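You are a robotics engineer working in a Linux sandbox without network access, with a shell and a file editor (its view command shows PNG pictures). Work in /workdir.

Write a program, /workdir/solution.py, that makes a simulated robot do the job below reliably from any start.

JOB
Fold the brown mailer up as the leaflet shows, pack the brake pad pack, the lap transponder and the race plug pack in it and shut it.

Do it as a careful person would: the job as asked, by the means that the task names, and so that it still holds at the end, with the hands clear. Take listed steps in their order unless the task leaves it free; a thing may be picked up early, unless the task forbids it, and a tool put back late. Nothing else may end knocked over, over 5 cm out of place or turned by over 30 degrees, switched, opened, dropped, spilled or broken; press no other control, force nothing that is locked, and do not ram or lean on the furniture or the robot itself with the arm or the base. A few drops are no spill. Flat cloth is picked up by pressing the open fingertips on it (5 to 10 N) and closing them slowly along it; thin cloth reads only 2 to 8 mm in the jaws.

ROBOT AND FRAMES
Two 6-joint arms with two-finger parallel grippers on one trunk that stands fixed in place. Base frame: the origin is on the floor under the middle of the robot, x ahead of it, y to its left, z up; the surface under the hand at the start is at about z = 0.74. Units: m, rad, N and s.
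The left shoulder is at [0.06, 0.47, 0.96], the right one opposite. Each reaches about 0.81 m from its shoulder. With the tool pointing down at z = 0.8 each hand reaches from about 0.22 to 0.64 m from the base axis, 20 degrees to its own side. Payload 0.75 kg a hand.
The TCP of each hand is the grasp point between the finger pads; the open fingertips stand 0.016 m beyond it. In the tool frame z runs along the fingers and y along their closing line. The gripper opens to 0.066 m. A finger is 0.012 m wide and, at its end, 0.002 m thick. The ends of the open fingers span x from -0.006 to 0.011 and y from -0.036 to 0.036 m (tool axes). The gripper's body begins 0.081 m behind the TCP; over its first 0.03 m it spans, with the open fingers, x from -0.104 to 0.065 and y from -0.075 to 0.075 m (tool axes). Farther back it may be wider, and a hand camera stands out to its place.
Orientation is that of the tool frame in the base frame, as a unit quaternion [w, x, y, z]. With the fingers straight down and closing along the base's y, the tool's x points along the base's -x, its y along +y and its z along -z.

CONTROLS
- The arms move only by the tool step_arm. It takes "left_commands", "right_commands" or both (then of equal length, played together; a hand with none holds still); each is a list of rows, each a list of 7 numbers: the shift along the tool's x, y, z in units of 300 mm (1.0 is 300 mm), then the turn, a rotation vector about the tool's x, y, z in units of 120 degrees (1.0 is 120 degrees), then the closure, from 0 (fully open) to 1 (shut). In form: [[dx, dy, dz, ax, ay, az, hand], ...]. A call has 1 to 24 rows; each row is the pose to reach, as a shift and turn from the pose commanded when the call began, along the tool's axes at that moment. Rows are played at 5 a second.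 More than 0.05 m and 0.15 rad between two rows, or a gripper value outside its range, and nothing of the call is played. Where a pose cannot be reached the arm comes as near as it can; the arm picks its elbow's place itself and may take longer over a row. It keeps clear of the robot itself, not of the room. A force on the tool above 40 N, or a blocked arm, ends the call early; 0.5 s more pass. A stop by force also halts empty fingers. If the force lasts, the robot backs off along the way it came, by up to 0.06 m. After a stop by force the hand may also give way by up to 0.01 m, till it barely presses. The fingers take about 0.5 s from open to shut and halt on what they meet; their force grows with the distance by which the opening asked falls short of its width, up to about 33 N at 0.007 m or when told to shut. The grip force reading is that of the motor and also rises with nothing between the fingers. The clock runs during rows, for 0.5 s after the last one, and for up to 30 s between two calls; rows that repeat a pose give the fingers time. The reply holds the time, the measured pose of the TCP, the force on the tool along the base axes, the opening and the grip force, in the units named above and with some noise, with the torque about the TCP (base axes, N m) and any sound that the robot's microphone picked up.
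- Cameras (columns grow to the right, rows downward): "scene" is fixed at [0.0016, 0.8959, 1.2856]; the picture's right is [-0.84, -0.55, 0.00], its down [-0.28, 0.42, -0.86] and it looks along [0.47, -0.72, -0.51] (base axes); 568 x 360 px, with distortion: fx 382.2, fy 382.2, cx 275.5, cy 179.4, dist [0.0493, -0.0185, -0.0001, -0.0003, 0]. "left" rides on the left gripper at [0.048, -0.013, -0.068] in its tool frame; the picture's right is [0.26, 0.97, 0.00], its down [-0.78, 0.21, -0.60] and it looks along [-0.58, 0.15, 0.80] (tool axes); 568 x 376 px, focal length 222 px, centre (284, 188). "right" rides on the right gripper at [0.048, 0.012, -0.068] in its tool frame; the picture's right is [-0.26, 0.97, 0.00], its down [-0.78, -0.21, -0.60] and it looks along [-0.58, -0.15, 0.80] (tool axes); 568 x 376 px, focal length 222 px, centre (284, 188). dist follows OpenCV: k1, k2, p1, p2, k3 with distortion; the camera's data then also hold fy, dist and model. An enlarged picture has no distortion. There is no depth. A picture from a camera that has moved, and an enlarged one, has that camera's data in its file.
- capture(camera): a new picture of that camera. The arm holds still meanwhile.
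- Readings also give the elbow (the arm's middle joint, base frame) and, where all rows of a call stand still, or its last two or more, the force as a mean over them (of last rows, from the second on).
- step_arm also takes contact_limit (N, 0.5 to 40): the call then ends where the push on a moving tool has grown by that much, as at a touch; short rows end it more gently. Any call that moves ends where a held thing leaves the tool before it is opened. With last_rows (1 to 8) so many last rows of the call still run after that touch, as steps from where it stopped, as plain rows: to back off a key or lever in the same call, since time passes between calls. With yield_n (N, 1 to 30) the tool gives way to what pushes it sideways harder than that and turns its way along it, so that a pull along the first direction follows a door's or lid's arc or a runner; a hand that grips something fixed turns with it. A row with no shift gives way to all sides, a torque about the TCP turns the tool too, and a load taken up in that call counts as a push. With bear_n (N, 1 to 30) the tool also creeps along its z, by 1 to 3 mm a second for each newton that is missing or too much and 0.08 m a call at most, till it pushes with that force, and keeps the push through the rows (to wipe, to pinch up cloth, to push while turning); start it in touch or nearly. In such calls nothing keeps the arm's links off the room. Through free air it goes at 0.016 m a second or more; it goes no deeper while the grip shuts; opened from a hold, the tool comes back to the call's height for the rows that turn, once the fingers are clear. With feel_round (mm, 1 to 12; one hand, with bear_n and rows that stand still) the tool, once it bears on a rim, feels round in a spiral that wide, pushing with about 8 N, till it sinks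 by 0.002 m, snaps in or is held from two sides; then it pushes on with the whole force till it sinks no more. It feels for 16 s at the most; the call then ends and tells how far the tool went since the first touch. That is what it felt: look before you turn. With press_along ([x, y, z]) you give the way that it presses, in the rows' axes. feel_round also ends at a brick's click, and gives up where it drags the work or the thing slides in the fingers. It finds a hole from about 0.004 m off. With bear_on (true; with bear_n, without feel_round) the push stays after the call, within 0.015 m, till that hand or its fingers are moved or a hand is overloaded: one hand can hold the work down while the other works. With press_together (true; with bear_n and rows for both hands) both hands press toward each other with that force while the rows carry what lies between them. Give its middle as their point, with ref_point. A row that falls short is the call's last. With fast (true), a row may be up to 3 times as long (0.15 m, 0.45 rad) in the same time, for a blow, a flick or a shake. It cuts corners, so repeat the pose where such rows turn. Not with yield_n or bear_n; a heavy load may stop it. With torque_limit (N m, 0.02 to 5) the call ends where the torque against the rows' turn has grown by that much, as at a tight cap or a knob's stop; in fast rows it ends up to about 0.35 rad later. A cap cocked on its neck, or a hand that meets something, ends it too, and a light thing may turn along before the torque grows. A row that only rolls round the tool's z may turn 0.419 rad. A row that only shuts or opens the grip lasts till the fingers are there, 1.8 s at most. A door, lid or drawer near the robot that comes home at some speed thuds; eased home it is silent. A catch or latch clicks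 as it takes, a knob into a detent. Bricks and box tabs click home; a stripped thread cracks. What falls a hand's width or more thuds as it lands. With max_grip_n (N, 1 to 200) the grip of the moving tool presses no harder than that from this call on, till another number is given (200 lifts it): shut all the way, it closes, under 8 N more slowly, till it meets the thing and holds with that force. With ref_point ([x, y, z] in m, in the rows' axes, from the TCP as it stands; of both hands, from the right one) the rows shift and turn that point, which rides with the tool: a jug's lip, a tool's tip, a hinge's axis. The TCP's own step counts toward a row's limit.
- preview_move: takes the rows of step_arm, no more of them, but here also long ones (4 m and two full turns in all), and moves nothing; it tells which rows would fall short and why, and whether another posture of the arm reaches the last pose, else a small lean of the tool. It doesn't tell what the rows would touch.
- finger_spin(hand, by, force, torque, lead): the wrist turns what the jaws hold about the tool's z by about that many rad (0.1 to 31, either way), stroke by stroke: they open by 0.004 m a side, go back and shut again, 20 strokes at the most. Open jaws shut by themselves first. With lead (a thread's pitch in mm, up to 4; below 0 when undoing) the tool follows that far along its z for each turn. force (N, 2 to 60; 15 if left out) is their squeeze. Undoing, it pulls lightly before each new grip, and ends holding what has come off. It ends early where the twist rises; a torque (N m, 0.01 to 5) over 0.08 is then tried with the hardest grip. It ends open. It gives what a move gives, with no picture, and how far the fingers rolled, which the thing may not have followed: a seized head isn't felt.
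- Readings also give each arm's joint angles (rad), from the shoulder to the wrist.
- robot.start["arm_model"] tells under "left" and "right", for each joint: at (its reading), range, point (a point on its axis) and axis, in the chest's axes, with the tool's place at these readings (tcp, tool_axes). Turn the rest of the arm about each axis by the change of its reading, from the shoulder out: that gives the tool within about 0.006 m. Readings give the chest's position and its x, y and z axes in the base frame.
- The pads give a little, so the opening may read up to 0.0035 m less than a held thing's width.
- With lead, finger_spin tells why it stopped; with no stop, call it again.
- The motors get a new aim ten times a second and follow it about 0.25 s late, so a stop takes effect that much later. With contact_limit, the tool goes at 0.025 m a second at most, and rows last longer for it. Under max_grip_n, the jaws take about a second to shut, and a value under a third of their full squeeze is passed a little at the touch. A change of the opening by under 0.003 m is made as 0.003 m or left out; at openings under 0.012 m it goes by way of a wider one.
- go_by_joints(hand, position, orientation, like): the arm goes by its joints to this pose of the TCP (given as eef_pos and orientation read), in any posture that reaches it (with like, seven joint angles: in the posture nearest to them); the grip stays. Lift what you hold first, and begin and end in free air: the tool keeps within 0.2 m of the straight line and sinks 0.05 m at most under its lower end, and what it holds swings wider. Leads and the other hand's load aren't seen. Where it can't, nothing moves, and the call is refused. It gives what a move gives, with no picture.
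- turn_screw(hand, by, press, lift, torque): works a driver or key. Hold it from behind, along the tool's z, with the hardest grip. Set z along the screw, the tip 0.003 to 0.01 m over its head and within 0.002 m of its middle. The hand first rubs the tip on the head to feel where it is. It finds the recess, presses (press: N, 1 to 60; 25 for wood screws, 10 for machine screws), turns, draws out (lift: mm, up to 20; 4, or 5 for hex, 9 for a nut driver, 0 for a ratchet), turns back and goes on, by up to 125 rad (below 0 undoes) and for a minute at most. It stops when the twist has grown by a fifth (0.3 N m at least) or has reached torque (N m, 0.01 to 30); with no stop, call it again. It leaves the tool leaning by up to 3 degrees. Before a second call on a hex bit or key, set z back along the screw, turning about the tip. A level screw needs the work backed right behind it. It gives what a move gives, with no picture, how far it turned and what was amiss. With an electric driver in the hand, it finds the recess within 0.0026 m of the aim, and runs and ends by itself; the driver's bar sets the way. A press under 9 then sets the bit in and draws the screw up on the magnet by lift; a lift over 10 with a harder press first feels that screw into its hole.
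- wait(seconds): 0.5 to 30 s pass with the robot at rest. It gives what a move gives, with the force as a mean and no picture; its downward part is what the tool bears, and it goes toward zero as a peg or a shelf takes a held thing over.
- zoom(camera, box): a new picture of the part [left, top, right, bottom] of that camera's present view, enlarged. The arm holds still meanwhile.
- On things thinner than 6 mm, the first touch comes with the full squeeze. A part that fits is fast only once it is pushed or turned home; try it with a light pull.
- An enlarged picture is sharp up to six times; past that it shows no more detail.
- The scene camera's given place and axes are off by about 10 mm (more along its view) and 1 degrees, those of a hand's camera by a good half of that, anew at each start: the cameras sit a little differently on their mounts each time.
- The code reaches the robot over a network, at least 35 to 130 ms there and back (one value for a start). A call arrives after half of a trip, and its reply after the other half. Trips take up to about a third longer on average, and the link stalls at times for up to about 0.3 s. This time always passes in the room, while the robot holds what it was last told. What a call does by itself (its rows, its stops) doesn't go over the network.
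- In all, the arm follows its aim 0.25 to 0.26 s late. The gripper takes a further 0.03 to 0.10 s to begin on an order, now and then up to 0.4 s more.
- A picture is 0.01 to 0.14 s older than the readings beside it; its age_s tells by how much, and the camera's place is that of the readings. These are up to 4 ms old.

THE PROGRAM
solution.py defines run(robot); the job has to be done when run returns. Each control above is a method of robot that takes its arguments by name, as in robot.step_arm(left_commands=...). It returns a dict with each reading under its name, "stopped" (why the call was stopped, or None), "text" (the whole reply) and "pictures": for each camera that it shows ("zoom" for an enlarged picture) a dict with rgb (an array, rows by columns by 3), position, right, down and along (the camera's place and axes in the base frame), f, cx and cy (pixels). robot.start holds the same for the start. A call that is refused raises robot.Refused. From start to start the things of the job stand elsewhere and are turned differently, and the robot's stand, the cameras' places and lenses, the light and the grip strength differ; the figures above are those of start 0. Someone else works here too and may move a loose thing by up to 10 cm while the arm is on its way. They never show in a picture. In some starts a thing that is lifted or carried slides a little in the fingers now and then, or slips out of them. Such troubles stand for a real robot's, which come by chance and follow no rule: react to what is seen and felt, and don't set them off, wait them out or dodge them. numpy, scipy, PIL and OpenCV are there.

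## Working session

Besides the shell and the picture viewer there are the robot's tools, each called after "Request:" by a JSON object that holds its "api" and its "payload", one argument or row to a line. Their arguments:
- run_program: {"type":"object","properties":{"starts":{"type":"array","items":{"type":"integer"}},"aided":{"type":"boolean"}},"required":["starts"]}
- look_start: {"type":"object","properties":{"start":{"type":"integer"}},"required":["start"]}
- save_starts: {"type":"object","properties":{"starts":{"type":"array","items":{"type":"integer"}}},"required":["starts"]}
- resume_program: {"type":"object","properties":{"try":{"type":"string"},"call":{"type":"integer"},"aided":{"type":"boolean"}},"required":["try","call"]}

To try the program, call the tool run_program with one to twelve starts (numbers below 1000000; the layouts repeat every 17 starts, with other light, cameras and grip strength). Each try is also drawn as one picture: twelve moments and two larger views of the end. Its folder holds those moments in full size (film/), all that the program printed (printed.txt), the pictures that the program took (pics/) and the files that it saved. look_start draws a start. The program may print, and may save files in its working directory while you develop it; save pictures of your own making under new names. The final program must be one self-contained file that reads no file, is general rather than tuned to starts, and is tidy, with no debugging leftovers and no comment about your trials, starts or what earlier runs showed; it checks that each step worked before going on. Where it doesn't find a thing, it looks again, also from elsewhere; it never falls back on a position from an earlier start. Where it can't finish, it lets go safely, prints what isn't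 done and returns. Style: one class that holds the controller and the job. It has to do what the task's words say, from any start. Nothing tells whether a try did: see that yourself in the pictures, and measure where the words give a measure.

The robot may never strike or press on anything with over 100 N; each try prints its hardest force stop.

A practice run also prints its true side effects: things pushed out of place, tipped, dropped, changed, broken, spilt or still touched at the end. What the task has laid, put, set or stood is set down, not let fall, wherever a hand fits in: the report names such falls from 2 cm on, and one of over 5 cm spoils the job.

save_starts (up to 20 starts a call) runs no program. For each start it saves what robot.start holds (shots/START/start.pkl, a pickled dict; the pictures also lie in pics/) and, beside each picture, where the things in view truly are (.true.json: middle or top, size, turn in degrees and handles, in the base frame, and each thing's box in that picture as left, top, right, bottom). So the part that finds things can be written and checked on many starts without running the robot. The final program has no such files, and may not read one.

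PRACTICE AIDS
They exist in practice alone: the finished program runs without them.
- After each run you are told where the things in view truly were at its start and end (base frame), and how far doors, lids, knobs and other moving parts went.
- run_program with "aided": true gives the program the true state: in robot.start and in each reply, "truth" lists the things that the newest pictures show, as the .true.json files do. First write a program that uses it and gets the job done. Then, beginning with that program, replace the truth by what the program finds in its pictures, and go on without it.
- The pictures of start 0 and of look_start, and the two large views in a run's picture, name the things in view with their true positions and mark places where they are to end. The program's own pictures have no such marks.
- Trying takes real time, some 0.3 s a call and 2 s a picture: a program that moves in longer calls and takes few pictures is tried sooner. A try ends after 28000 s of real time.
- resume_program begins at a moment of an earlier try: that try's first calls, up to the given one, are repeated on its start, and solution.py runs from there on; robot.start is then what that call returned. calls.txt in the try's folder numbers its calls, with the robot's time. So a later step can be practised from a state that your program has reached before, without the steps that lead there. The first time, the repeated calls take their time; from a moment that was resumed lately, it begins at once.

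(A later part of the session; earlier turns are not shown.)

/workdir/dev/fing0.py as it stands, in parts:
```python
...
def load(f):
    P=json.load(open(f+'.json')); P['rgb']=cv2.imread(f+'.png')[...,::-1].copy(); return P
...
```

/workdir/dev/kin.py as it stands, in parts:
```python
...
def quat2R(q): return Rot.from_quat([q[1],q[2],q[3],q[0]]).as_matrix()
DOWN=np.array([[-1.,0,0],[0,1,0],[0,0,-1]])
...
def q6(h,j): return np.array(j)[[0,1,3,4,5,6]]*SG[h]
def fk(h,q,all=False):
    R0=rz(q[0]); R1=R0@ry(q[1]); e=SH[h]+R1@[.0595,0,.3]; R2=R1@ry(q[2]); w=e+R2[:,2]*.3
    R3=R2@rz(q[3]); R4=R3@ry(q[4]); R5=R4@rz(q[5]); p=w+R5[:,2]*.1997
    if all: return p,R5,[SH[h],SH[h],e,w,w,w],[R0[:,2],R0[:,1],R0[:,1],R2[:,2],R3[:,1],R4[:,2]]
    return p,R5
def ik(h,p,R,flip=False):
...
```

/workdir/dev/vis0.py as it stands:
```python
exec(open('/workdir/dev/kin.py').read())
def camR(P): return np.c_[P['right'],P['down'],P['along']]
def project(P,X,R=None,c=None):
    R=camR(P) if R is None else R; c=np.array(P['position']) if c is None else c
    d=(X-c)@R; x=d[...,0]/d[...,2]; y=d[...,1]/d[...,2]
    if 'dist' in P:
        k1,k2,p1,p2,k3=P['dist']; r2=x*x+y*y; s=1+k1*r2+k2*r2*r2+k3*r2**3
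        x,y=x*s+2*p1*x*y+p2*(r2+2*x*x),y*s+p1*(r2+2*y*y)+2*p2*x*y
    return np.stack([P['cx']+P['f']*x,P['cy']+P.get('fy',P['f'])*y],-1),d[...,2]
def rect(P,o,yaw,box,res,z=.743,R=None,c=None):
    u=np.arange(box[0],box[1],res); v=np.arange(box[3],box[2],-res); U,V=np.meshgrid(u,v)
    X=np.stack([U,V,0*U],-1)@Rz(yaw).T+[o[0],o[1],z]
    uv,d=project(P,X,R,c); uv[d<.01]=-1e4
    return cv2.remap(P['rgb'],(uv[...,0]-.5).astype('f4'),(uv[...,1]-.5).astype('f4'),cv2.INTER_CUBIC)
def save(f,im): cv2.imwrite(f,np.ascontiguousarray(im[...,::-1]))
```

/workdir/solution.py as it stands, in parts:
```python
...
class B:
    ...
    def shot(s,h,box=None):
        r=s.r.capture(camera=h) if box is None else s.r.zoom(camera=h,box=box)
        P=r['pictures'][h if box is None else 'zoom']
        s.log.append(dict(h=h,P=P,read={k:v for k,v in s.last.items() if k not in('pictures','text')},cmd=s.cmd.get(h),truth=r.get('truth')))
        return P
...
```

View /tmp/a.png

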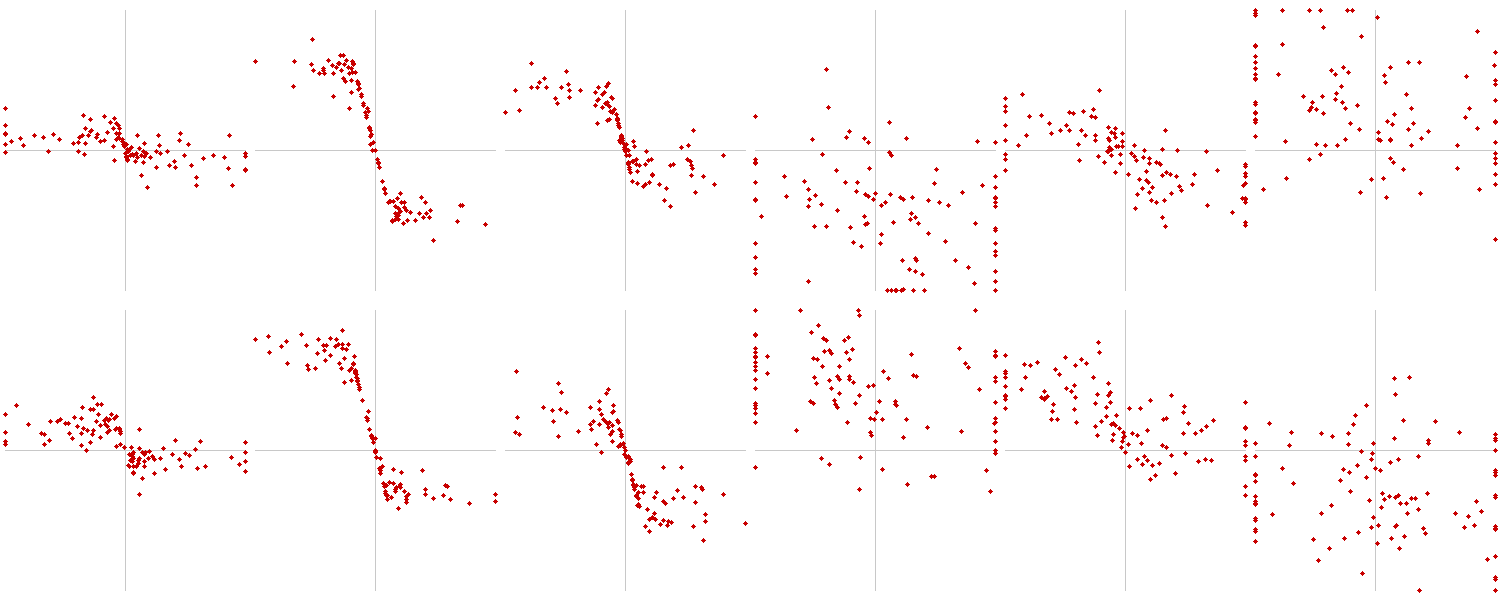

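```bash
cd /workdir && cat > dev/id1.py <<'EOF'
exec(open('/workdir/dev/vis0.py').read())
from scipy.optimize import least_squares
L=pickle.load(open('runs/006_start5/log.pkl','rb'))
def jac(h,q):
    p,R,pt,ax=fk(h,q,True); return np.array([np.r_[np.cross(a,p-o),a] for o,a in zip(pt,ax)]).T
S=pickle.load(open('shots/5/start.pkl','rb'))
for hi,h in enumerate(('left','right')):
    qc=np.array([l[0][h] for l in L]); qm=np.array([q6(h,l[1][h+'_joint angles']) for l in L]); pm=np.array([l[1][h+'_eef_pos'] for l in L])
    T=[fk(h,q) for q in qc]; p0=np.array(S[h+'_eef_pos'])
    def cmds(x):
        D=Rot.from_rotvec(x[:3]).as_matrix(); return np.array([ik(h,D@(p-p0)+p0+x[3:6],D@R) for p,R in T])
    def f(x):
        c=cmds(x)+x[12:18]; pr=np.clip(qm[:-1],c[1:]-x[6:12],c[1:]+x[6:12]); return np.r_[((pr-qm[1:])*[1,1,1,.3,.5,.3]).ravel(),x[12:18]*.3]
    x=least_squares(f,np.r_[np.zeros(6),.002,.012,.007,.001,.004,.001,np.zeros(6)]).x
    print(h,np.degrees(x[:3]),x[3:6]*1000,'db',x[6:12],'off',x[12:],'res',(f(x)[:-6].reshape(-1,6)/[1,1,1,.3,.5,.3]).std(0))
    print(' start R',np.degrees(Rot.from_matrix(DOWN@quat2R(S[h+'_orientation']).T).as_rotvec()))
    c=cmds(x)+x[12:18]; pr=np.clip(qm[:-1],c[1:]-x[6:12],c[1:]+x[6:12])
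    e=np.array([fk(h,q)[0] for q in pr])-pm[1:]; print(' pos res',e.std(0)*1000, e.mean(0)*1000)
    print((f(x)[:-6].reshape(-1,6)/[1,1,1,.3,.5,.3]*1000)[20:36].round(1))
    # force model
    E=qm-cmds(x); F=np.array([np.r_[l[1][h+'_mean force'],l[1][h+'_ft_torque']] for l in L])
    for tool_only in (0,):
        tau=np.array([jac(h,q).T@f_ for q,f_ in zip(qm,F)])
        print(np.linalg.lstsq(np.c_[E,np.ones(len(E))],tau,rcond=None)[0].round(1))
EOF
python3 dev/id1.py
```

```text
left [-1.0099 -0.6709  0.1557] [ 1.0167 -0.5487  8.807 ] db [0.0019 0.0119 0.0062 0.0012 0.004  0.0024] off [ 0.      0.0138  0.0073 -0.0018  0.0022  0.0036] res [0.0018 0.0015 0.0021 0.006  0.0033 0.0069]
 start R [-0.9167 -0.5729  0.3438]
 pos res [0.6695 0.627  0.7412] [-0.1032  0.1134 -0.0425]
[[ -0.4  -1.    0.5   3.7   0.6   2.9]
 [ -1.    0.    0.   10.   -1.8 -12.5]
 [  0.    0.   -0.6  -9.4   2.   13.1]
 [ -4.   -2.5  -2.2   7.3   5.  -12.4]
 [ -2.1   0.5   1.4   3.1  -6.7  -2.1]
 [ -0.4   0.    3.   -2.7  -2.    3.4]
 [  0.2   0.    0.1  -6.5   3.9   4. ]
 [ -2.4   0.7   1.8   1.1  -2.   -4.5]
 [  0.1   2.4  -0.    2.7  -3.   -4.2]
 [ -1.1   1.3  -1.    6.1   4.7  -7.9]
 [ -0.9  -1.1   0.   13.5  -4.9 -14. ]
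 [  3.3  -1.    0.8  -0.4  -2.7  -2.7]
 [  5.4  -1.   -0.4 -13.3  -4.   16.2]
 [  0.    0.    0.2  -3.7   1.9   4.8]
 [ -2.7   0.   -0.7   8.3   5.4  -8.9]
 [ -0.4   0.2   0.    0.1   0.    2.9]]
[[ 31.3 -17.5   3.    2.   10.4   0.7]
 [ -2.7 109.2 -26.7  -0.1 -33.5   0.2]
 [  3.4 116.8 267.6  -2.9 117.7  -0.7]
 [ -4.8   9.7  -2.7   6.4  -0.3   8.6]
 [  3.7  18.7  75.   -2.7  55.6   0.1]
 [-14.2  17.3  13.9   6.8   3.9   9.1]
 [  0.1  -2.   -1.7   0.   -0.6  -0. ]]
right [ 0.9575 -0.8016 -0.0428] [0.3425 0.7142 7.9732] db [0.0027 0.0116 0.0076 0.0023 0.0043 0.001 ] off [-0.      0.0171  0.0083  0.0003  0.0047 -0.0017] res [0.0018 0.0015 0.0024 0.0066 0.0036 0.0077]
 start R [ 0.5729 -0.4584 -0.3438]
 pos res [0.6254 0.6713 0.7266] [-0.0736 -0.1001  0.0137]
[[  0.4   0.8   1.2   0.6  -3.2   4.9]
 [ -2.2   1.1  -0.6   4.9  -1.1  -5.6]
 [  0.    0.    3.3 -11.5  -3.    8.9]
 [  3.   -2.7   0.   -8.5   1.1  10.4]
 [ -0.6  -2.3   2.2  -4.3  -4.2   4.9]
 [ -1.6   0.    3.4   9.   -4.6  -6.5]
 [  0.   -1.4   1.5  -1.8  -0.4   0.4]
 [ -2.7  -2.4  -4.4   6.1  -0.6 -10.7]
 [ -1.5   2.   -1.    8.3   1.7  -6. ]
 [ -1.1  -3.7   1.4   5.4  -4.4  -4.5]
 [  0.7   0.    3.1 -10.5  -5.1   9.3]
 [ -0.6  -3.    0.    1.4   3.9   0.5]
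 [ -2.3  -1.    1.5   2.1  -4.6  -2.4]
 [  0.6   1.2  -1.7  -6.8   4.2   8.6]
 [ -1.5   0.5   0.    2.1   1.6  -3.9]
 [ -1.7   0.1  -4.    5.1   3.8  -6.9]]
[[ 37.5   9.9   5.    3.6  -0.3  -1. ]
 [  7.9 112.7 -36.7  -0.3 -42.2  -0. ]
 [-24.7 110.8 247.3  13.3 107.8   0.4]
 [-13.5 -10.6 -10.   10.   -0.5  12.2]
 [ -4.5  15.9  74.8   0.7  61.6  -1.1]
 [-22.3 -12.2 -12.6   8.2  -0.3  11.5]
 [  0.   -2.4  -1.7  -0.1  -0.5   0. ]]
```

```bash
cd /workdir
cat > dev/p0_head.py <<'EOF'
"""Folds a roll-end mailer from its flat blank, packs three things in it and shuts it.

Lengths are in metres and angles in degrees unless a name says otherwise. Places on the mailer are
given in millimetres in its own frame: u along the floor panel to the right, v towards the lid and
w up from the table.
"""
import cv2
import numpy as np
from scipy.ndimage import map_coordinates
from scipy.optimize import least_squares
from scipy.spatial.transform import Rotation

HANDS = ("left", "right")
SIDE = {"left": -1, "right": 1}
TABLE = 0.74

# The arm: shoulder places, links, joint ranges and how the soft joints behave.
SHOULDER = {"left": np.array([0.06, 0.47, 0.9599]), "right": np.array([0.06, -0.47, 0.9599])}
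JOINT_SIGN = {"left": np.array([-1.0, 1, 1, -1, 1, -1]), "right": np.ones(6)}
UPPER_ARM, FOREARM, HAND = np.array([0.0595, 0, 0.3]), 0.3, 0.1997
JOINT_LOW = np.array([-3.02, -1.78, 0.1, -3.0, -1.78, -3.0])
JOINT_HIGH = np.array([3.02, 1.19, 3.07, 3.0, 2.16, 3.0])
STIFFNESS = np.array([43.0, 265, 227, 10, 37, 10])
DEAD_BAND = np.array([0.0022, 0.0117, 0.0068, 0.0015, 0.004, 0.0015])
SAG = np.array([0, 0.0026, 0.0026, 0.01, 0.008, 0])
TIP = np.array([0.003, 0, 0.016])
FULL_OPEN = 0.066

# The hand cameras on their mounts, in the tool frame.
MOUNT = {
    "left": (np.array([0.0475, -0.0125, -0.0685]),
             np.array([[0.2564, -0.7755, -0.577], [0.9666, 0.2055, 0.1532], [0, -0.597, 0.8022]])),
    "right": (np.array([0.0475, 0.0125, -0.0685]),
              np.array([[-0.2564, -0.7755, -0.577], [0.9666, -0.2055, -0.1532], [0, -0.597, 0.8022]])),
}

# The right half of the blank: for each panel its parent, hinge point, hinge axis and outline.
CARD = 2.8
PANELS = {
    "floor": (None, (0, 0), (1, 0), [(-88.3, -54.1), (88.3, -54.1), (88.3, 54.1), (-88.3, 54.1)]),
    "front": ("floor", (0, -54.1), (-1, 0),
              [(-85, -112.8), (-10.6, -112.8), (-9.2, -107.4), (-5.3, -103.5), (0, -102.1), (5.3, -103.5),
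               (9.2, -107.4), (10.6, -112.8), (85, -112.8), (85, -54.1), (-85, -54.1)]),
    "back": ("floor", (0, 54.1), (1, 0), [(-85, 54.1), (85, 54.1), (85, 113), (-85, 113)]),
    "lid": ("back", (0, 113), (1, 0), [(-77.3, 113), (77.3, 113), (77.3, 217.3), (-77.3, 217.3)]),
    "tuck": ("lid", (0, 217.3), (1, 0),
             [(72.4, 217.3), (72.4, 250.5), (70.9, 258.2), (66.5, 264.7), (60, 269.1), (52.4, 270.6), (-52.4, 270.6),
              (-60, 269.1), (-66.5, 264.7), (-70.9, 258.2), (-72.4, 250.5), (-72.4, 217.3)]),
}
SIDE_PANELS = {
    "front ear": ("front", 85, [(85, -110.8), (109.5, -109.2), (134.5, -95), (134.5, -60.4), (131.4, -57.2), (85, -57.2)]),
    "back ear": ("back", 85, [(85, 57.2), (131.4, 57.2), (134.5, 60.4), (134.5, 95), (109.5, 109.2), (85, 110.8)]),
    "outer": ("floor", 88.3, [(88.3, -55.4), (147.4, -55.4), (147.4, 55.4), (88.3, 55.4)]),
    "top": ("outer", 147.4, [(147.4, -51.1), (154, -51.1), (154, 51.1), (147.4, 51.1)]),
    "inner": ("top", 154, [(154, -51.1), (210.5, -48.3), (210.5, 48.3), (154, 51.1)]),
    "wing": ("lid", 77.3, [(77.3, 115), (82, 115.7), (92.9, 120.1), (103, 127.6), (115.2, 141.3), (126.9, 159.6),
                           (126.9, 193.6), (77.3, 211)]),
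}
for _side, _word in ((-1, "left "), (1, "right ")):
    for _name, (_parent, _u, _outline) in SIDE_PANELS.items():
        PANELS[_word + _name] = (_word + _parent if _parent in SIDE_PANELS else _parent, (_side * _u, 0), (0, -_side),
                                 [(_side * u, v) for u, v in _outline][::_side])
SLOTS = [[(a * u, b * v) for u, v in ((79.2, 17), (79.2, 39.5), (83.8, 39.5), (83.8, 17))][::a * b]
         for a in (-1, 1) for b in (-1, 1)]


def rx(a):
    c, s = np.cos(a), np.sin(a)
    return np.array([[1.0, 0, 0], [0, c, -s], [0, s, c]])


def ry(a):
    c, s = np.cos(a), np.sin(a)
    return np.array([[c, 0, s], [0, 1.0, 0], [-s, 0, c]])


def rz(a):
    c, s = np.cos(a), np.sin(a)
    return np.array([[c, -s, 0], [s, c, 0], [0, 0, 1.0]])


def turn(vector):
    return cv2.Rodrigues(np.array(vector, float))[0]


def turn_vector(matrix):
    return Rotation.from_matrix(matrix).as_rotvec()


def unit(vector):
    vector = np.asarray(vector, float)
    return vector / np.linalg.norm(vector, axis=-1, keepdims=True)


def wrap(angle):
    return (angle + np.pi) % (2 * np.pi) - np.pi


def lean(towards, tilt, roll=0.0):
    """Tool axes with the fingers tilted from straight down towards an azimuth, then rolled."""
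    return rz(np.radians(towards)) @ ry(np.radians(180 - tilt)) @ rz(np.radians(roll))


def chain(hand, q):
    """The TCP, the tool axes and each joint's point and axis at these joint angles."""
    r0 = rz(q[0])
    r1 = r0 @ ry(q[1])
    r2 = r1 @ ry(q[2])
    r3 = r2 @ rz(q[3])
    r4 = r3 @ ry(q[4])
    axes = r4 @ rz(q[5])
    elbow = SHOULDER[hand] + r1 @ UPPER_ARM
    wrist = elbow + r2[:, 2] * FOREARM
    points = np.array([SHOULDER[hand], SHOULDER[hand], elbow, wrist, wrist, wrist])
    hinges = np.array([r0[:, 2], r0[:, 1], r0[:, 1], r2[:, 2], r3[:, 1], r4[:, 2]])
    return wrist + axes[:, 2] * HAND, axes, points, hinges


def weight_torque(hand, q):
    """The torque of the arm's own weight on each joint."""
    tcp, _, points, hinges = chain(hand, q)
    middles = [(points[1] + points[2]) / 2, (points[2] + points[3]) / 2, 0.55 * points[3] + 0.45 * tcp]
    torque = np.zeros(6)
    for middle, weight, joints in zip(middles, (7.8, 5.9, 7.8), (2, 3, 6)):
        arm = middle - points[:joints]
        torque[:joints] += weight * (arm[:, 0] * hinges[:joints, 1] - arm[:, 1] * hinges[:joints, 0])
    return torque


def solve_joints(hand, tcp, axes, near):
    """The joint angles nearest to `near` that reach this pose, or None."""
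    w = tcp - axes[:, 2] * HAND - SHOULDER[hand]
    reach, upper = np.hypot(w[0], w[1]), np.linalg.norm(UPPER_ARM)
    crank = np.arctan2(UPPER_ARM[0], UPPER_ARM[2])
    cosine = (reach ** 2 + w[2] ** 2 - upper ** 2 - FOREARM ** 2) / (2 * upper * FOREARM)
    if abs(cosine) > 0.995:
        return None
    bend = np.arccos(cosine)
    q0, q2 = np.arctan2(w[1], w[0]), bend + crank
    q1 = np.arctan2(reach, w[2]) - np.arctan2(FOREARM * np.sin(bend), upper + FOREARM * np.cos(bend)) - crank
    m = (rz(q0) @ ry(q1 + q2)).T @ axes
    q3, q4, q5 = np.arctan2(m[1, 2], m[0, 2]), np.arccos(np.clip(m[2, 2], -1, 1)), np.arctan2(m[2, 1], -m[2, 0])
    both = [near + wrap(np.array(q) - near) for q in ((q0, q1, q2, q3, q4, q5), (q0, q1, q2, q3 + np.pi, -q4, q5 + np.pi))]
    return min(both, key=lambda q: np.abs(q - near).sum())


def project(view, points):
    """Pixel places and depths of points in a picture."""
    d = (points - view["at"]) @ view["axes"]
    depth = d[..., 2]
    x, y = d[..., 0] / np.maximum(depth, 1e-3), d[..., 1] / np.maximum(depth, 1e-3)
    if "dist" in view:
        k1, k2, p1, p2, k3 = view["dist"][:5]
        r2 = np.minimum(x * x + y * y, 1.5)
        gain = 1 + r2 * (k1 + r2 * (k2 + r2 * k3))
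        x, y = x * gain + 2 * p1 * x * y + p2 * (r2 + 2 * x * x), y * gain + p1 * (r2 + 2 * y * y) + 2 * p2 * x * y
    return np.stack([view["cx"] + view["f"] * x, view["cy"] + view.get("fy", view["f"]) * y], -1), depth


def sample(image, pixels):
    """Interpolated values of an image; NaN outside it."""
    where = [pixels[..., 1] - 0.5, pixels[..., 0] - 0.5]
    if image.ndim == 2:
        return map_coordinates(image, where, order=1, cval=np.nan)
    return np.stack([map_coordinates(image[..., k], where, order=1, cval=np.nan) for k in range(image.shape[2])], -1)


class Stuck(Exception):
    """A step did not work and cannot be made good."""


class Packer:
    def __init__(self, robot):
        self.robot = robot
        self.reading = robot.start
        self.closure = {h: 0.0 for h in HANDS}
        self.error = {h: np.zeros(18) for h in HANDS}
        self.scene_error = np.zeros(6)
        self.servo = {h: np.r_[DEAD_BAND, SAG] for h in HANDS}
        self.servo_log = {h: [] for h in HANDS}
        self.aim = {h: chain(h, self.joints(h) - SAG * weight_torque(h, self.joints(h)))[:2] for h in HANDS}
        self.goal = {h: self.tip(h) for h in HANDS}
        self.place = np.zeros(3)
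        self.angles = {name: 0.0 for name in PANELS}

EOF
cat > dev/p1_arm.py <<'EOF'
    # ---------------------------------------------------------------- the arms

    def joints(self, hand):
        """The joint angles as read, sharpened with the finer reading of the TCP."""
        q = np.array(self.reading[hand + "_joint angles"])[[0, 1, 3, 4, 5, 6]] * JOINT_SIGN[hand]
        tcp, _, points, hinges = chain(hand, q)
        jacobian = np.cross(hinges, tcp - points).T
        miss = np.array(self.reading[hand + "_eef_pos"]) - tcp
        return q + jacobian.T @ np.linalg.solve(jacobian @ jacobian.T + 0.02 * np.eye(3), miss)

    def true_tool(self, hand, q, error=None, torque=None):
        """Where the TCP and the tool axes really are when the joints read q."""
        e = self.error[hand] if error is None else error
        bent = q + e[:6]
        bent[[1, 2, 4]] += e[15:18] * (weight_torque(hand, q) if torque is None else torque)[[1, 2, 4]]
        tcp, axes = chain(hand, bent)[:2]
        return tcp + e[6:9], axes

    def tip(self, hand):
        """The place between the fingertips and the tool axes, as they really are."""
        tcp, axes = self.true_tool(hand, self.joints(hand))
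        return tcp + axes @ TIP, axes

    def joints_for(self, hand, tip, axes, near):
        """The joint readings that put the fingertips at this pose, or None where they cannot."""
        e = self.error[hand]
        q = solve_joints(hand, tip - axes @ TIP - e[6:9], axes, near + e[:6])
        if q is None:
            return None
        q = q - e[:6]
        q[[1, 2, 4]] -= e[15:18] * weight_torque(hand, q)[[1, 2, 4]]
        return q if np.all((q > JOINT_LOW) & (q < JOINT_HIGH)) else None

    def line(self, hand, tip=None, axes=None, gap=None, speed=0.14, push=None, start=None):
        """Rows (tip, axes, closure, push) along a straight line from the last goal or from `start`."""
        p0, r0, c0 = start[:3] if start else (*self.goal[hand], self.closure[hand])
        tip, axes = p0 if tip is None else np.asarray(tip, float), r0 if axes is None else axes
        closure = c0 if gap is None else float(np.clip(1 - gap / FULL_OPEN, 0, 1))
        swing = turn_vector(r0.T @ axes)
        count = int(np.ceil(max(np.linalg.norm(tip - p0) / (speed * 0.2), np.linalg.norm(swing) / 0.11, 1)))
        return [(p0 + (tip - p0) * s, r0 @ turn(swing * s), closure, push) for s in np.arange(1, count + 1) / count]

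    def route(self, hand, stops):
        """Rows through several stops, each a dict of the arguments of `line`."""
        rows = []
        for stop in stops:
            rows += self.line(hand, start=rows[-1] if rows else None, **stop)
        return rows

    def commands(self, hand, rows):
        """The poses to command so that the soft joints follow these rows in spite of friction and sag."""
        band, sag = self.servo[hand][:6], self.servo[hand][6:]
        q, lead, out = self.joints(hand), np.zeros(6), []
        rest = q.copy()
        for tip, axes, closure, push in rows:
            q = self.joints_for(hand, tip, axes, q)
            if q is None:
                raise Stuck("the %s arm cannot reach %s" % (hand, np.round(tip, 3)))
            moving = np.abs(q - rest) > 0.0006
            lead = np.where(moving, np.sign(q - rest), lead)
            rest = np.where(moving, q, rest)
            torque = weight_torque(hand, q)
            aim = q + lead * band - sag * torque
            if push is not None:
                tcp, _, points, hinges = chain(hand, q)
                aim += np.cross(hinges, tcp + axes @ TIP - points) @ push / STIFFNESS
            out.append((*chain(hand, aim)[:2], closure, q, lead, torque))
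        return out

    def play(self, free=False, **paths):
        """Runs the rows of one hand or both. With `free` nothing is touched, and the servo model learns."""
        count = max(len(rows) for rows in paths.values())
        paths = {h: rows + rows[-1:] * (count - len(rows)) for h, rows in paths.items()}
        plans = {h: self.commands(h, rows) for h, rows in paths.items()}
        steps, before = [], {h: self.aim[h] for h in plans}
        for k in range(count):
            now = {h: plans[h][k] for h in plans}
            swings = {h: turn_vector(before[h][1].T @ now[h][1]) for h in plans}
            parts = int(np.ceil(max(max(np.linalg.norm(now[h][0] - before[h][0]) / 0.047,
                                        np.linalg.norm(swings[h]) / 0.143, 1) for h in plans)))
            for s in np.arange(1, parts + 1) / parts:
                steps.append({h: (before[h][0] + (now[h][0] - before[h][0]) * s, before[h][1] @ turn(swings[h] * s),
                                  now[h][2]) for h in plans})
            before = now
        for h, rows in paths.items():
            self.goal[h], self.closure[h] = rows[-1][:2], rows[-1][2]
        size = int(np.ceil(len(steps) / np.ceil(len(steps) / 24)))
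        for first in range(0, len(steps), size):
            self.send(steps[first:first + size])
        if free:
            for h in plans:
                self.learn_servo(h, plans[h])

    def send(self, steps):
        calls = {}
        for h in steps[0]:
            tcp, axes = self.aim[h]
            calls[h + "_commands"] = [
                [*map(float, axes.T @ (s[h][0] - tcp) / 0.3), *map(float, turn_vector(axes.T @ s[h][1]) / np.radians(120)),
                 float(s[h][2])] for s in steps]
            self.aim[h] = steps[-1][h][:2]
        self.reading = self.robot.step_arm(**calls)
        notes = self.reading["text"].split("time:")[0] + " ".join(k for k in self.reading if "reach" in k)
        if self.reading["stopped"] or "reach" in notes:
            self.trouble(self.reading["text"])

    def learn_servo(self, hand, plan):
        """Fits each joint's dead band and sag to where free moves have come to rest."""
        q, lead, torque = plan[-1][3:]
        aim = solve_joints(hand, *self.aim[hand], q)
        if aim is None or len(plan) < 3:
            return
        steady = (lead * (q - plan[max(len(plan) - 5, 0)][3]) > 0.012) & (abs(q[4]) > 0.25)
        self.servo_log[hand].append((self.joints(hand) - aim, lead, torque, steady))
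        miss, lead, torque, steady = (np.array(column) for column in zip(*self.servo_log[hand]))
        for j, noise in ((0, 0.002), (1, 0.0015), (2, 0.002), (4, 0.0035)):
            rows = np.c_[-lead[:, j], torque[:, j]][steady[:, j]] / noise
            prior = np.diag([1 / (0.25 * DEAD_BAND[j]), 1 / (0.3 * SAG[j] + 1e-9)])
            wanted = np.r_[miss[steady[:, j], j] / noise, prior @ [DEAD_BAND[j], SAG[j]]]
            self.servo[hand][[j, 6 + j]] = np.linalg.lstsq(np.vstack([rows, prior]), wanted, rcond=None)[0]

    def move(self, hand, tip=None, axes=None, gap=None, speed=0.14, push=None, free=False):
        self.play(free=free, **{hand: self.line(hand, tip, axes, gap, speed, push)})

    def settle(self, hand, within=0.0008, tries=3):
        """Works the fingertips onto their goal in free air."""
        tip, axes = self.goal[hand]
        for _ in range(tries):
            if np.linalg.norm(self.tip(hand)[0] - tip) < within:
                break
            self.play(**{hand: [(tip, axes, self.closure[hand], None)] * 2})

    def grip(self, hand, gap):
        closure = float(np.clip(1 - gap / FULL_OPEN, 0, 1))
        self.closure[hand] = closure
        self.send([{hand: (*self.aim[hand], closure)}] * 3)

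    def jump(self, hand, tip, axes, near=None):
        """Goes to a pose by the joints, after which the commanded pose is known exactly."""
        q = self.joints_for(hand, np.asarray(tip, float), axes, self.joints(hand) if near is None else near)
        if q is None:
            raise Stuck("the %s arm cannot reach %s" % (hand, np.round(tip, 3)))
        tcp, aimed = chain(hand, q - self.servo[hand][6:] * weight_torque(hand, q))[:2]
        x, y, z, w = map(float, Rotation.from_matrix(aimed).as_quat())
        self.reading = self.robot.go_by_joints(hand=hand, position=list(map(float, tcp)), orientation=[w, x, y, z],
                                               like=list(map(float, np.insert(q * JOINT_SIGN[hand], 2, 0))))
        self.aim[hand], self.goal[hand] = (tcp, aimed), (np.asarray(tip, float), axes)

EOF
cat > dev/p2_see.py <<'EOF'
    # ---------------------------------------------------------------- the cameras

    def view_of(self, camera, picture):
        """A picture with all that is needed to place its camera."""
        view = {k: picture[k] for k in ("f", "fy", "cx", "cy", "dist") if k in picture}
        axes = Rotation.from_matrix(np.c_[picture["right"], picture["down"], picture["along"]]).as_matrix()
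        view.update(camera=camera, given=(np.array(picture["position"]), axes),
                    image=cv2.GaussianBlur(picture["rgb"].astype(np.float32), (0, 0), 0.6))
        if camera in HANDS:
            q = self.joints(camera)
            view.update(q=q, torque=weight_torque(camera, q), read=chain(camera, q)[:2],
                        gap=self.reading[camera + "_gripper_width"])
        return self.posed(view)

    def posed(self, view, error=None):
        """Sets the camera's corrected place and axes in a view."""
        camera, (at, axes) = view["camera"], view["given"]
        if camera == "scene":
            e = self.scene_error if error is None else error
            view.update(at=at + e[:3], axes=turn(e[3:]) @ axes)
            return view
        e = self.error[camera] if error is None else error
        tcp, tool = self.true_tool(camera, view["q"], e, view["torque"])
        read_tcp, read_tool = view["read"]
        view.update(at=tcp + tool @ (read_tool.T @ (at - read_tcp) + e[9:12]),
                    axes=tool @ turn(e[12:15]) @ read_tool.T @ axes, tool=(tcp, tool))
        return view

    def look(self, camera, box=None):
        if box is None:
            reply = self.robot.capture(camera=camera)
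        else:
            reply = self.robot.zoom(camera=camera, box=[int(b) for b in box])
        self.seen = reply
        return self.view_of(camera, reply["pictures"][camera if box is None else "zoom"])

    @staticmethod
    def colours(image):
        """Masks of card colour and of table colour."""
        r, g, b = np.moveaxis(np.nan_to_num(image) + 1.0, -1, 0)
        card = (r > 1.17 * b) & (r > 0.99 * g) & (r < 1.5 * g) & (r < 2.6 * b) & (r > 55)
        table = (g > 1.12 * r) & (b > 1.03 * r) & (b < 1.35 * g) & (g > 35)
        return card, table

    # ---------------------------------------------------------------- the mailer's frame

    def frame(self, place=None):
        x, y, yaw = self.place if place is None else place
        return np.array([x, y, TABLE]), rz(yaw)

    def at(self, u, v, w):
        """A place on the mailer in the base frame."""
        origin, axes = self.frame()
        return origin + axes @ np.array([u, v, w], float) / 1000

    def local(self, point):
        origin, axes = self.frame()
        return (point - origin) @ axes * 1000

    # ---------------------------------------------------------------- finding the flat blank

    def find_blank(self, views):
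        """Matches the blank's shape against the card and table colours seen on the table top."""
        cell = 0.005
        xs, ys = np.arange(-0.2, 1.1, cell), np.arange(-0.8, 0.8, cell)
        grid = np.stack([*np.meshgrid(xs, ys, indexing="ij"), np.full((len(xs), len(ys)), TABLE)], -1)
        evidence = np.zeros(grid.shape[:2], np.float32)
        for view in views:
            pixels, depth = project(view, grid)
            card, table = self.colours(sample(view["image"], pixels))
            evidence += (card * 1.0 - table) * (depth > 0.05)
        evidence = np.clip(evidence, -1, 1)
        best = (-np.inf, None)
        for yaw in np.radians(np.arange(0, 360, 3)):
            shape = np.zeros((125, 125), np.uint8)
            for _, _, _, outline in PANELS.values():
                corners = np.array(outline) @ rz(yaw)[:2, :2].T / (1000 * cell) + 62
                cv2.fillPoly(shape, [np.round(corners[:, ::-1] * 16).astype(np.int32)], 1, shift=4)
            template = 2.0 * shape - cv2.dilate(shape, np.ones((11, 11), np.uint8))
            score = cv2.matchTemplate(evidence, template.astype(np.float32), cv2.TM_CCORR) / np.abs(template).sum()
            i, j = np.unravel_index(score.argmax(), score.shape)
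            if score[i, j] > best[0]:
                best = (score[i, j], np.array([xs[i + 62], ys[j + 62], wrap(yaw)]))
        return best

    @staticmethod
    def blank_edges(step=5.0):
        """Points along the cut edges of the blank's upper face and the directions out of the card there."""
        outlines = [np.array(panel[3], float) for panel in PANELS.values()]
        points, normals = [], []
        for outline in outlines + [np.array(slot, float) for slot in SLOTS]:
            for a, b in zip(outline, np.roll(outline, -1, 0)):
                count = int(np.linalg.norm(b - a) / step + 0.3)
                normal = unit([b[1] - a[1], a[0] - b[0]])
                for s in (np.arange(count) + 0.5) / max(count, 1):
                    p = a + (b - a) * s
                    covered = any(cv2.pointPolygonTest(o.astype(np.float32), tuple(p + 2.5 * normal), False) >= 0
                                  for o in outlines)
                    slot = 79 < abs(p[0]) < 84 and abs(p[1]) < 40
                    tab = abs(p[0]) > 210 and 15 < abs(p[1]) < 41
                    if slot or not (covered or tab):
                        points.append([*p, CARD])
                        normals.append([*normal, 0])
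        return np.array(points) / 1000, np.array(normals)

    def finger_mask(self, view, margin=0.003):
        """Where the hand's own fingers lie in its picture."""
        mask = np.zeros(view["image"].shape[:2], np.uint8)
        if view["camera"] in HANDS:
            tcp, tool = view["tool"]
            for side in (-1, 1):
                corners = np.array([(x + np.sign(x) * margin, side * (view["gap"] / 2 + y + d * margin), z)
                                    for z, xs, ys in ((0.016 + margin, (-0.003, 0.008), (0, 0.002)),
                                                      (-0.035, (-0.02, 0.022), (0.005, 0.026)),
                                                      (-0.05, (-0.025, 0.028), (0.007, 0.028)))
                                    for x in xs for y, d in zip(ys, (-1, 1))])
                pixels = project(view, tcp + corners @ tool.T)[0]
                cv2.fillConvexPoly(mask, cv2.convexHull(np.clip(pixels, -4000, 4000).astype(np.int32)), 1)
        return mask > 0

    def scan(self, view, points, normals, reach):
        """Image profiles across model edges: the offsets along them, their pixels and colours, and their directions."""
        pixels, depth = project(view, points)
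        along = project(view, points + 1e-4 * normals[1])[0] - pixels
        across = unit(np.c_[along[:, 1], -along[:, 0]] + 1e-12)
        scale = ((project(view, points + 1e-4 * normals[0])[0] - pixels) * across).sum(1) / 1e-4
        across *= np.sign(scale)[:, None]
        width = np.clip(reach * view["f"] / np.maximum(depth, 0.02), 1.5, 45)
        span = np.ceil(np.percentile(width[depth > 0.02], 90) if (depth > 0.02).any() else 2)
        offsets = np.arange(-span - 3, span + 3.1, 0.5)
        profile = sample(view["image"], pixels[:, None] + offsets[None, :, None] * across[:, None])
        return offsets, pixels, profile, across, width, (depth > 0.02) & (np.abs(scale) * depth / view["f"] > 0.2)

    @staticmethod
    def peaks(strength, offsets, width):
        """The offset of the strongest edge in each profile, to a part of a pixel, and its strength."""
        strength = np.nan_to_num(strength)
        rows = np.arange(len(strength))
        best = np.clip((strength * (np.abs(offsets) <= width[:, None])).argmax(1), 1, len(offsets) - 2)
        a, b, c = strength[rows, best - 1], strength[rows, best], strength[rows, best + 1]
        shift = np.clip(0.5 * (a - c) / np.minimum(a - 2 * b + c, -1e-6), -1, 1)
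        return offsets[best] + 0.5 * shift, np.where((b >= a) & (b >= c), b, 0)

    def match_blank(self, view, edges, reach):
        """Finds the flat blank's edges near where the model puts them."""
        origin, axes = self.frame()
        out = edges[1] @ axes.T
        offsets, pixels, profile, across, width, usable = self.scan(
            view, origin + edges[0] @ axes.T, (out, np.cross([0, 0, 1], out)), reach)
        red = profile[..., 0]
        card = self.colours(profile[:, 1:-11])[0] & ~self.colours(profile[:, 9:-3])[0] | \
            self.colours(profile[:, 1:-11])[0] & (red[:, 9:-3] < 0.7 * red[:, 1:-11])
        shift, strength = self.peaks(card * (red[:, 5:-7] - red[:, 7:-5]) / (red[:, 1:-11] + 10), offsets[6:-6], width)
        found = pixels + across * shift[:, None]
        usable &= (strength > 0.06) & ~(sample(self.finger_mask(view).astype(np.float32), found) != 0)
        return np.flatnonzero(usable), found[usable], across[usable]

    def finger_edges(self, gap):
        """Points on the fingertips' outlines in the tool frame, with the directions along them and out of them."""
        points, along, out = [], [], []
        for side in (-1, 1):
            near, far = np.array([0.008, gap / 2 - 0.0001, 0.016]), np.array([-0.002, gap / 2 - 0.0001, 0.016])
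            for a, d, away in ((near + [0.0004, 0.0028, -0.002], [0.0051, 0.0116, -0.026], [1, 0.3, 0.3]),
                               (far + [-0.0007, 0.0002, -0.002], [-0.0099, 0.0028, -0.028], [0, -1, 0]),
                               (near - [0.0015, 0, 0], [-0.007, 0, 0], [0, -1, 0.3])):
                for s in np.linspace(0, 1, 10):
                    points.append((a + s * np.array(d)) * [1, side, 1])
                    along.append(unit(d) * [1, side, 1])
                    out.append(unit(away) * [1, side, 1])
        return np.array(points), np.array(along), np.array(out)

    def match_fingers(self, view, reach):
        tcp, tool = view["tool"]
        points, along, out = self.finger_edges(view["gap"])
        offsets, pixels, profile, across, width, usable = self.scan(
            view, tcp + points @ tool.T, (out @ tool.T, along @ tool.T), reach)
        light = profile[..., 1]
        dark = light[:, :-12] < 0.62 * light[:, 12:]
        shift, strength = self.peaks(dark * (light[:, 7:-5] - light[:, 5:-7]), offsets[6:-6], width)
        usable &= strength > 6
        return points[usable], (pixels + across * shift[:, None])[usable], across[usable]

    def find_mount(self, view):
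        """A first estimate of the hand camera's shift on its mount, from where its open fingers appear."""
        hand = view["camera"]
        light = np.log(view["image"][..., 1] + 12)
        tcp, tool = view["tool"]
        points, along, out = self.finger_edges(view["gap"])
        world = tcp + points @ tool.T
        pixels = project(view, world)[0]
        tangent = project(view, world + 1e-4 * along @ tool.T)[0] - pixels
        across = unit(np.c_[tangent[:, 1], -tangent[:, 0]])
        across *= np.sign(((project(view, world + 1e-4 * out @ tool.T)[0] - pixels) * across).sum(1))[:, None]
        best = np.zeros(3)
        for step, count, width in ((0.0015, 11, 3.0), (0.0005, 4, 1.5)):
            steps = np.arange(-count, count + 1) * step
            shifts = best + np.stack(np.meshgrid(steps, steps, steps), -1).reshape(-1, 3)
            pixels = project(view, world[None] - (shifts @ tool.T)[:, None])[0]
            width *= view["f"] / 222
            contrast = np.nan_to_num(sample(light, pixels + width * across) - sample(light, pixels - width * across))
            best = shifts[np.clip(contrast, -0.5, 0.7).sum(1).argmax()]
        self.error[hand][9:12] += best

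    def calibrate(self, views, finger_views, reaches=(0.016, 0.01, 0.006, 0.003, 0.002)):
        """Fits the blank's place and the errors of the arms and cameras to the edges in the pictures."""
        edges = self.blank_edges()
        arm = np.r_[0.006, 0.008, 0.008, 0.02, 0.035, 0.035, [0.004] * 3, [0.006] * 3, [0.008] * 3, 0.001, 0.001, 0.003]
        spread = np.r_[1, 1, 1, arm, arm, [0.012] * 3, [0.015] * 3]
        part = {"left": slice(3, 21), "right": slice(21, 39), "scene": slice(39, 45)}
        x = np.r_[self.place, self.error["left"], self.error["right"], self.scene_error]
        for reach in reaches:
            matches = [(v, False, self.match_blank(self.posed(v), edges, reach)) for v in views]
            matches += [(v, True, self.match_fingers(self.posed(v), min(reach / 4, 0.002))) for v in finger_views]

            def miss(values, view, fingers, match):
                self.posed(view, values[part[view["camera"]]])
                origin, axes = view["tool"] if fingers else self.frame(values[:3])
                points = origin + (match[0] if fingers else edges[0][match[0]]) @ axes.T
                return ((project(view, points)[0] - match[1]) * match[2]).sum(1)

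            for _ in range(4):
                normal, gradient = np.diag(spread ** -2.0), x / spread ** 2
                for view, fingers, match in matches:
                    if len(match[0]) < 8:
                        continue
                    free = np.r_[0:3, part[view["camera"]]]
                    r = miss(x, view, fingers, match)
                    slope = np.array([miss(x + 1e-5 * np.eye(45)[k], view, fingers, match) - r for k in free]).T / 1e-5
                    noise = max(0.5, reach * 250)
                    weight = 1 / (1 + (r / noise) ** 2) / (noise ** 2 * max(len(r) / 25, 1))
                    normal[np.ix_(free, free)] += slope.T @ (slope * weight[:, None])
                    gradient[free] += slope.T @ (r * weight)
                x = x - np.linalg.solve(normal, gradient)
            self.place, self.scene_error = x[:3].copy(), x[39:].copy()
            self.error = {h: x[part[h]].copy() for h in HANDS}
        self.goal = {h: self.tip(h) for h in HANDS}
        return [(len(m[0]), float(np.median(np.abs(miss(x, v, f, m)))) if len(m[0]) else np.inf) for v, f, m in matches]

EOF
cat > dev/p9_dev.py <<'EOF'
    # dev helpers
    def trouble(self, text):
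        print("TROUBLE", " | ".join(l for l in text.split("\n") if not l.startswith(("left_", "right_", "chest", "left joints", "right joints"))))
    def truth(self, reply=None):
        reply = self.seen if reply is None else reply
        return {t["name"].replace("brown mailer ", ""): t for t in reply.get("truth") or []}
    def say(self, label="", cams=("scene",), half=0.16, centre=(0, 20, 30)):
        d = {}
        for c in cams:
            if c == "scene":
                v = self.view_of("scene", self.scene0)
                px, z = project(v, self.at(*centre)); h = half * v["f"] / z / 1.5
                H, W = v["image"].shape[:2]
                self.look("scene", [max(px[0] - 1.58 * h, 0), max(px[1] - h, 0), min(px[0] + 1.58 * h, W), min(px[1] + h, H)])
            else:
                self.look(c)
            d.update(self.truth())
        s = " ".join("%s=%.0f" % ("".join(w[0] for w in n.split()).upper() if " " in n else n, t["now"]) for n, t in sorted(d.items()) if "now" in t and abs(t["now"]) > .6)
        m = d.get("brown mailer")
        if m: s += " | M %s %s t%s" % (self.local(np.array(m["centre"])).round(0), round(m["yaw"] - np.degrees(self.place[2]), 1), m["tilt"])
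        print("[%s t=%.0f]" % (label, self.reading["time"]), s, "|", " ".join("%s %s/%s" % (h[0], self.local(self.tip(h)[0]).round(1), (self.local(self.tip(h)[0]) - self.local(self.goal[h][0])).round(1)) for h in HANDS if self.tip(h)[0][2] < .9))
        return d
    def where(self, label, *hands):
        print("  ", label, " ".join("%s %s/%s g%.1f" % (h[0], self.local(self.tip(h)[0]).round(1), (self.local(self.tip(h)[0]) - self.local(self.goal[h][0])).round(1), self.reading[h + "_gripper_width"] * 1000) for h in hands), *[k for k in self.reading if not k.startswith(("left", "right", "chest", "time", "stopped", "text", "pictures", "truth"))])
    def dump(self, name):
        import pickle
        pickle.dump({k: v for k, v in self.__dict__.items() if k not in ("robot", "seen", "views")}, open(name + ".pkl", "wb"))
        print("DUMP", name, "t", self.reading["time"], "calls", getattr(self.robot, "n", None))

class Counting:
    def __init__(self, robot, n=0):
        self.r, self.n, self.start, self.Refused = robot, n, robot.start, robot.Refused
    def __getattr__(self, name):
        def call(**kw):
            self.n += 1
            return getattr(self.r, name)(**kw)
        return call
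np.set_printoptions(precision=4, suppress=True, linewidth=200)
EOF
cat > dev/build.py <<'EOF'
"""build.py exp.py [state.pkl] -> solution.py (dev build)"""
import sys,glob,pickle,base64,zlib
src=''.join(open(f).read() for f in sorted(glob.glob('/workdir/dev/p[0-9]_*.py')))
if len(sys.argv)>2:
    st=pickle.load(open(sys.argv[2],'rb'))
    st['reading']={k:v for k,v in st['reading'].items() if k!='pictures'}
    if 'scene0' in st:
        import numpy as np
        st['scene0']=dict(st['scene0'],rgb=np.zeros_like(st['scene0']['rgb']))
    src+='\nSTATE=%r\n'%base64.b64encode(zlib.compress(pickle.dumps(st)))
    src+='''
def resumed(robot):
    import pickle,base64,zlib
    s=Packer.__new__(Packer); s.__dict__.update(pickle.loads(zlib.decompress(base64.b64decode(STATE)))); s.robot=Counting(robot); return s
'''
if len(sys.argv)>1: src+='\n'+open(sys.argv[1]).read()
open('/workdir/solution.py','w').write(src)
EOF
cat > dev/lib.py <<'EOF'
import glob,pickle,json
exec(''.join(open(f).read() for f in sorted(glob.glob('/workdir/dev/p[0-9]_*.py'))))
class Fake:
    Refused=Exception
    def __init__(s,start): s.start=start
def shot(n): return pickle.load(open(f'/workdir/shots/{n}/start.pkl','rb'))
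def true0(n):
    d={}
    for c in ['scene','left','right']:
        for t in json.load(open(f'/workdir/shots/{n}/pics/000_{c}.true.json'))['things']: d[t['name']]=t
    return d
def save(f,im): cv2.imwrite(f,np.ascontiguousarray(np.clip(im,0,255).astype('u1')[...,::-1]))
def tile(ims,n):
    h=max(i.shape[0] for i in ims);w=max(i.shape[1] for i in ims); W=np.zeros((h*((len(ims)+n-1)//n),w*n,3),'u1')
    for k,i in enumerate(ims): W[k//n*h:k//n*h+i.shape[0],k%n*w:k%n*w+i.shape[1]]=np.clip(i,0,255)
    return W
EOF
cat > /tmp/t.py <<'EOF'
exec(open('/workdir/dev/lib.py').read())
import time
ims=[]
for n in range(17):
    S=shot(n); p=Packer(Fake(S)); t=time.time()
    V={c:p.view_of(c,S['pictures'][c]) for c in('scene','left','right')}
    for h in HANDS: p.find_mount(V[h]); p.posed(V[h])
    sc,p.place=p.find_blank(list(V.values())); m=true0(n)['brown mailer']; T=np.r_[m['centre'][:2],np.radians(m['yaw'])]
    e0=(p.place-T)*[1000,1000,57.3]; t1=time.time()-t
    r=p.calibrate(list(V.values()),[V['left'],V['right']])
    print(n,'%.2f'%sc,e0.round(0),((p.place-T)*[1000,1000,57.3]).round(1),[(a,round(b,2)) for a,b in r],(p.error['left'][9:12]*1000).round(1),(p.error['right'][9:12]*1000).round(1),'%.1f %.1f'%(t1,time.time()-t))
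EOF
python3 /tmp/t.py
```

```text
0 0.82 [ 12. -20.   3.] [-5.7  5.8 -0.7] [(296, 0.1), (187, 0.14), (10, 0.12), (60, 0.1), (60, 0.07)] [ 3.1  1.  -6.8] [-8.4  0.1  3.9] 0.6 0.8
1 0.71 [0. 5. 2.] [ 0.3 -1.1  0.4] [(317, 0.12), (162, 0.13), (113, 0.1), (60, 0.13), (60, 0.09)] [-3.6 -4.3 -0.5] [ 0.3  3.4 -6.8] 0.4 0.7
2 0.81 [ -8. -10.   0.] [-1.3 -1.1 -0.7] [(273, 0.11), (167, 0.09), (42, 0.12), (60, 0.11), (60, 0.1)] [0.6 0.7 4.9] [-0.4  4.7  7. ] 0.4 0.7
3 0.86 [-1. -2. -3.] [-0.4  0.5 -0.3] [(320, 0.13), (176, 0.13), (0, inf), (60, 0.09), (60, 0.12)] [-8.9 -0.2 12. ] [-11.3  -1.   11.7] 0.5 0.7
4 0.90 [ 9. -5.  0.] [ 5.5 -1.7  0.1] [(307, 0.1), (158, 0.13), (109, 0.12), (60, 0.08), (60, 0.09)] [ 8.2  4.6 -3.5] [-6.3  2.9  8.8] 0.4 0.7
5 0.86 [  4. -19.   0.] [2.9 0.7 0.2] [(322, 0.11), (209, 0.13), (190, 0.1), (57, 0.1), (60, 0.09)] [ 7.5 -8.2 -4. ] [-2.3  0.5  0.1] 0.4 0.7
6 0.84 [ 3.  0. -1.] [ 2.7  1.3 -0.9] [(270, 0.1), (113, 0.12), (99, 0.12), (59, 0.13), (60, 0.12)] [-3.4 -2.6  1.3] [1.5 0.7 0.7] 0.4 0.7
7 0.69 [-22.  12.  -0.] [-5.4 -1.5 -0.2] [(249, 0.15), (105, 0.13), (9, 0.46), (59, 0.08), (60, 0.12)] [-6.2 -5.9  1.8] [-2.2  0.3  3.1] 0.4 0.7
8 0.81 [  9. -16.   1.] [ 3.6  5.2 -0.3] [(311, 0.11), (189, 0.11), (223, 0.14), (60, 0.09), (60, 0.08)] [-6.4 -2.8  2.1] [ 1.7 -1.2  2.3] 0.4 0.7
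9 0.85 [1. 7. 1.] [0.7 0.2 0.5] [(257, 0.12), (183, 0.13), (61, 0.12), (60, 0.1), (60, 0.11)] [ 0.6 -1.1  1.2] [ 3.3  2.8 -4.1] 0.4 0.7
10 0.84 [-3.  2.  1.] [ 5.6 -1.6  0.2] [(325, 0.18), (156, 0.13), (113, 0.07), (60, 0.12), (60, 0.08)] [-4.8 -3.9  5.4] [-2.1 -2.  -2.4] 0.4 0.7
11 0.85 [ -2. -13.   0.] [ 7.2  1.6 -0.1] [(312, 0.11), (209, 0.13), (219, 0.1), (58, 0.11), (60, 0.11)] [-8.1  6.1  4.5] [-4.3 -0.9  1.3] 0.4 0.7
12 0.74 [11.  1. -1.] [ 4.4  4.6 -0.9] [(243, 0.15), (191, 0.14), (151, 0.13), (60, 0.1), (60, 0.06)] [-0.4 -3.2  4. ] [-7.4  0.1  1.9] 0.4 0.7
13 0.65 [-12.   3.   4.] [ 1.5 -0.6  0.2] [(273, 0.1), (208, 0.12), (38, 0.12), (60, 0.12), (60, 0.07)] [2.7 2.3 6. ] [-2.9  1.7  2.9] 0.4 0.7
14 0.75 [  1. -16.   3.] [ 2.1 -1.2 -0.4] [(307, 0.12), (296, 0.13), (55, 0.12), (60, 0.09), (60, 0.1)] [-5.4  2.3  8.7] [-9.4 -4.2  6.2] 0.4 0.7
15 0.83 [ 5. -5.  2.] [-4.7 -0.8  0. ] [(331, 0.12), (226, 0.09), (36, 0.48), (60, 0.1), (60, 0.08)] [ 0.6  2.1 -4.5] [-1.4  5.9  7.5] 0.4 0.7
16 0.75 [ 7. -5. -1.] [-3.1  2.2 -0.2] [(306, 0.13), (194, 0.14), (150, 0.12), (60, 0.1), (60, 0.08)] [-2.8  0.8  6.4] [-3.4 -1.2  5. ] 0.4 0.7
```

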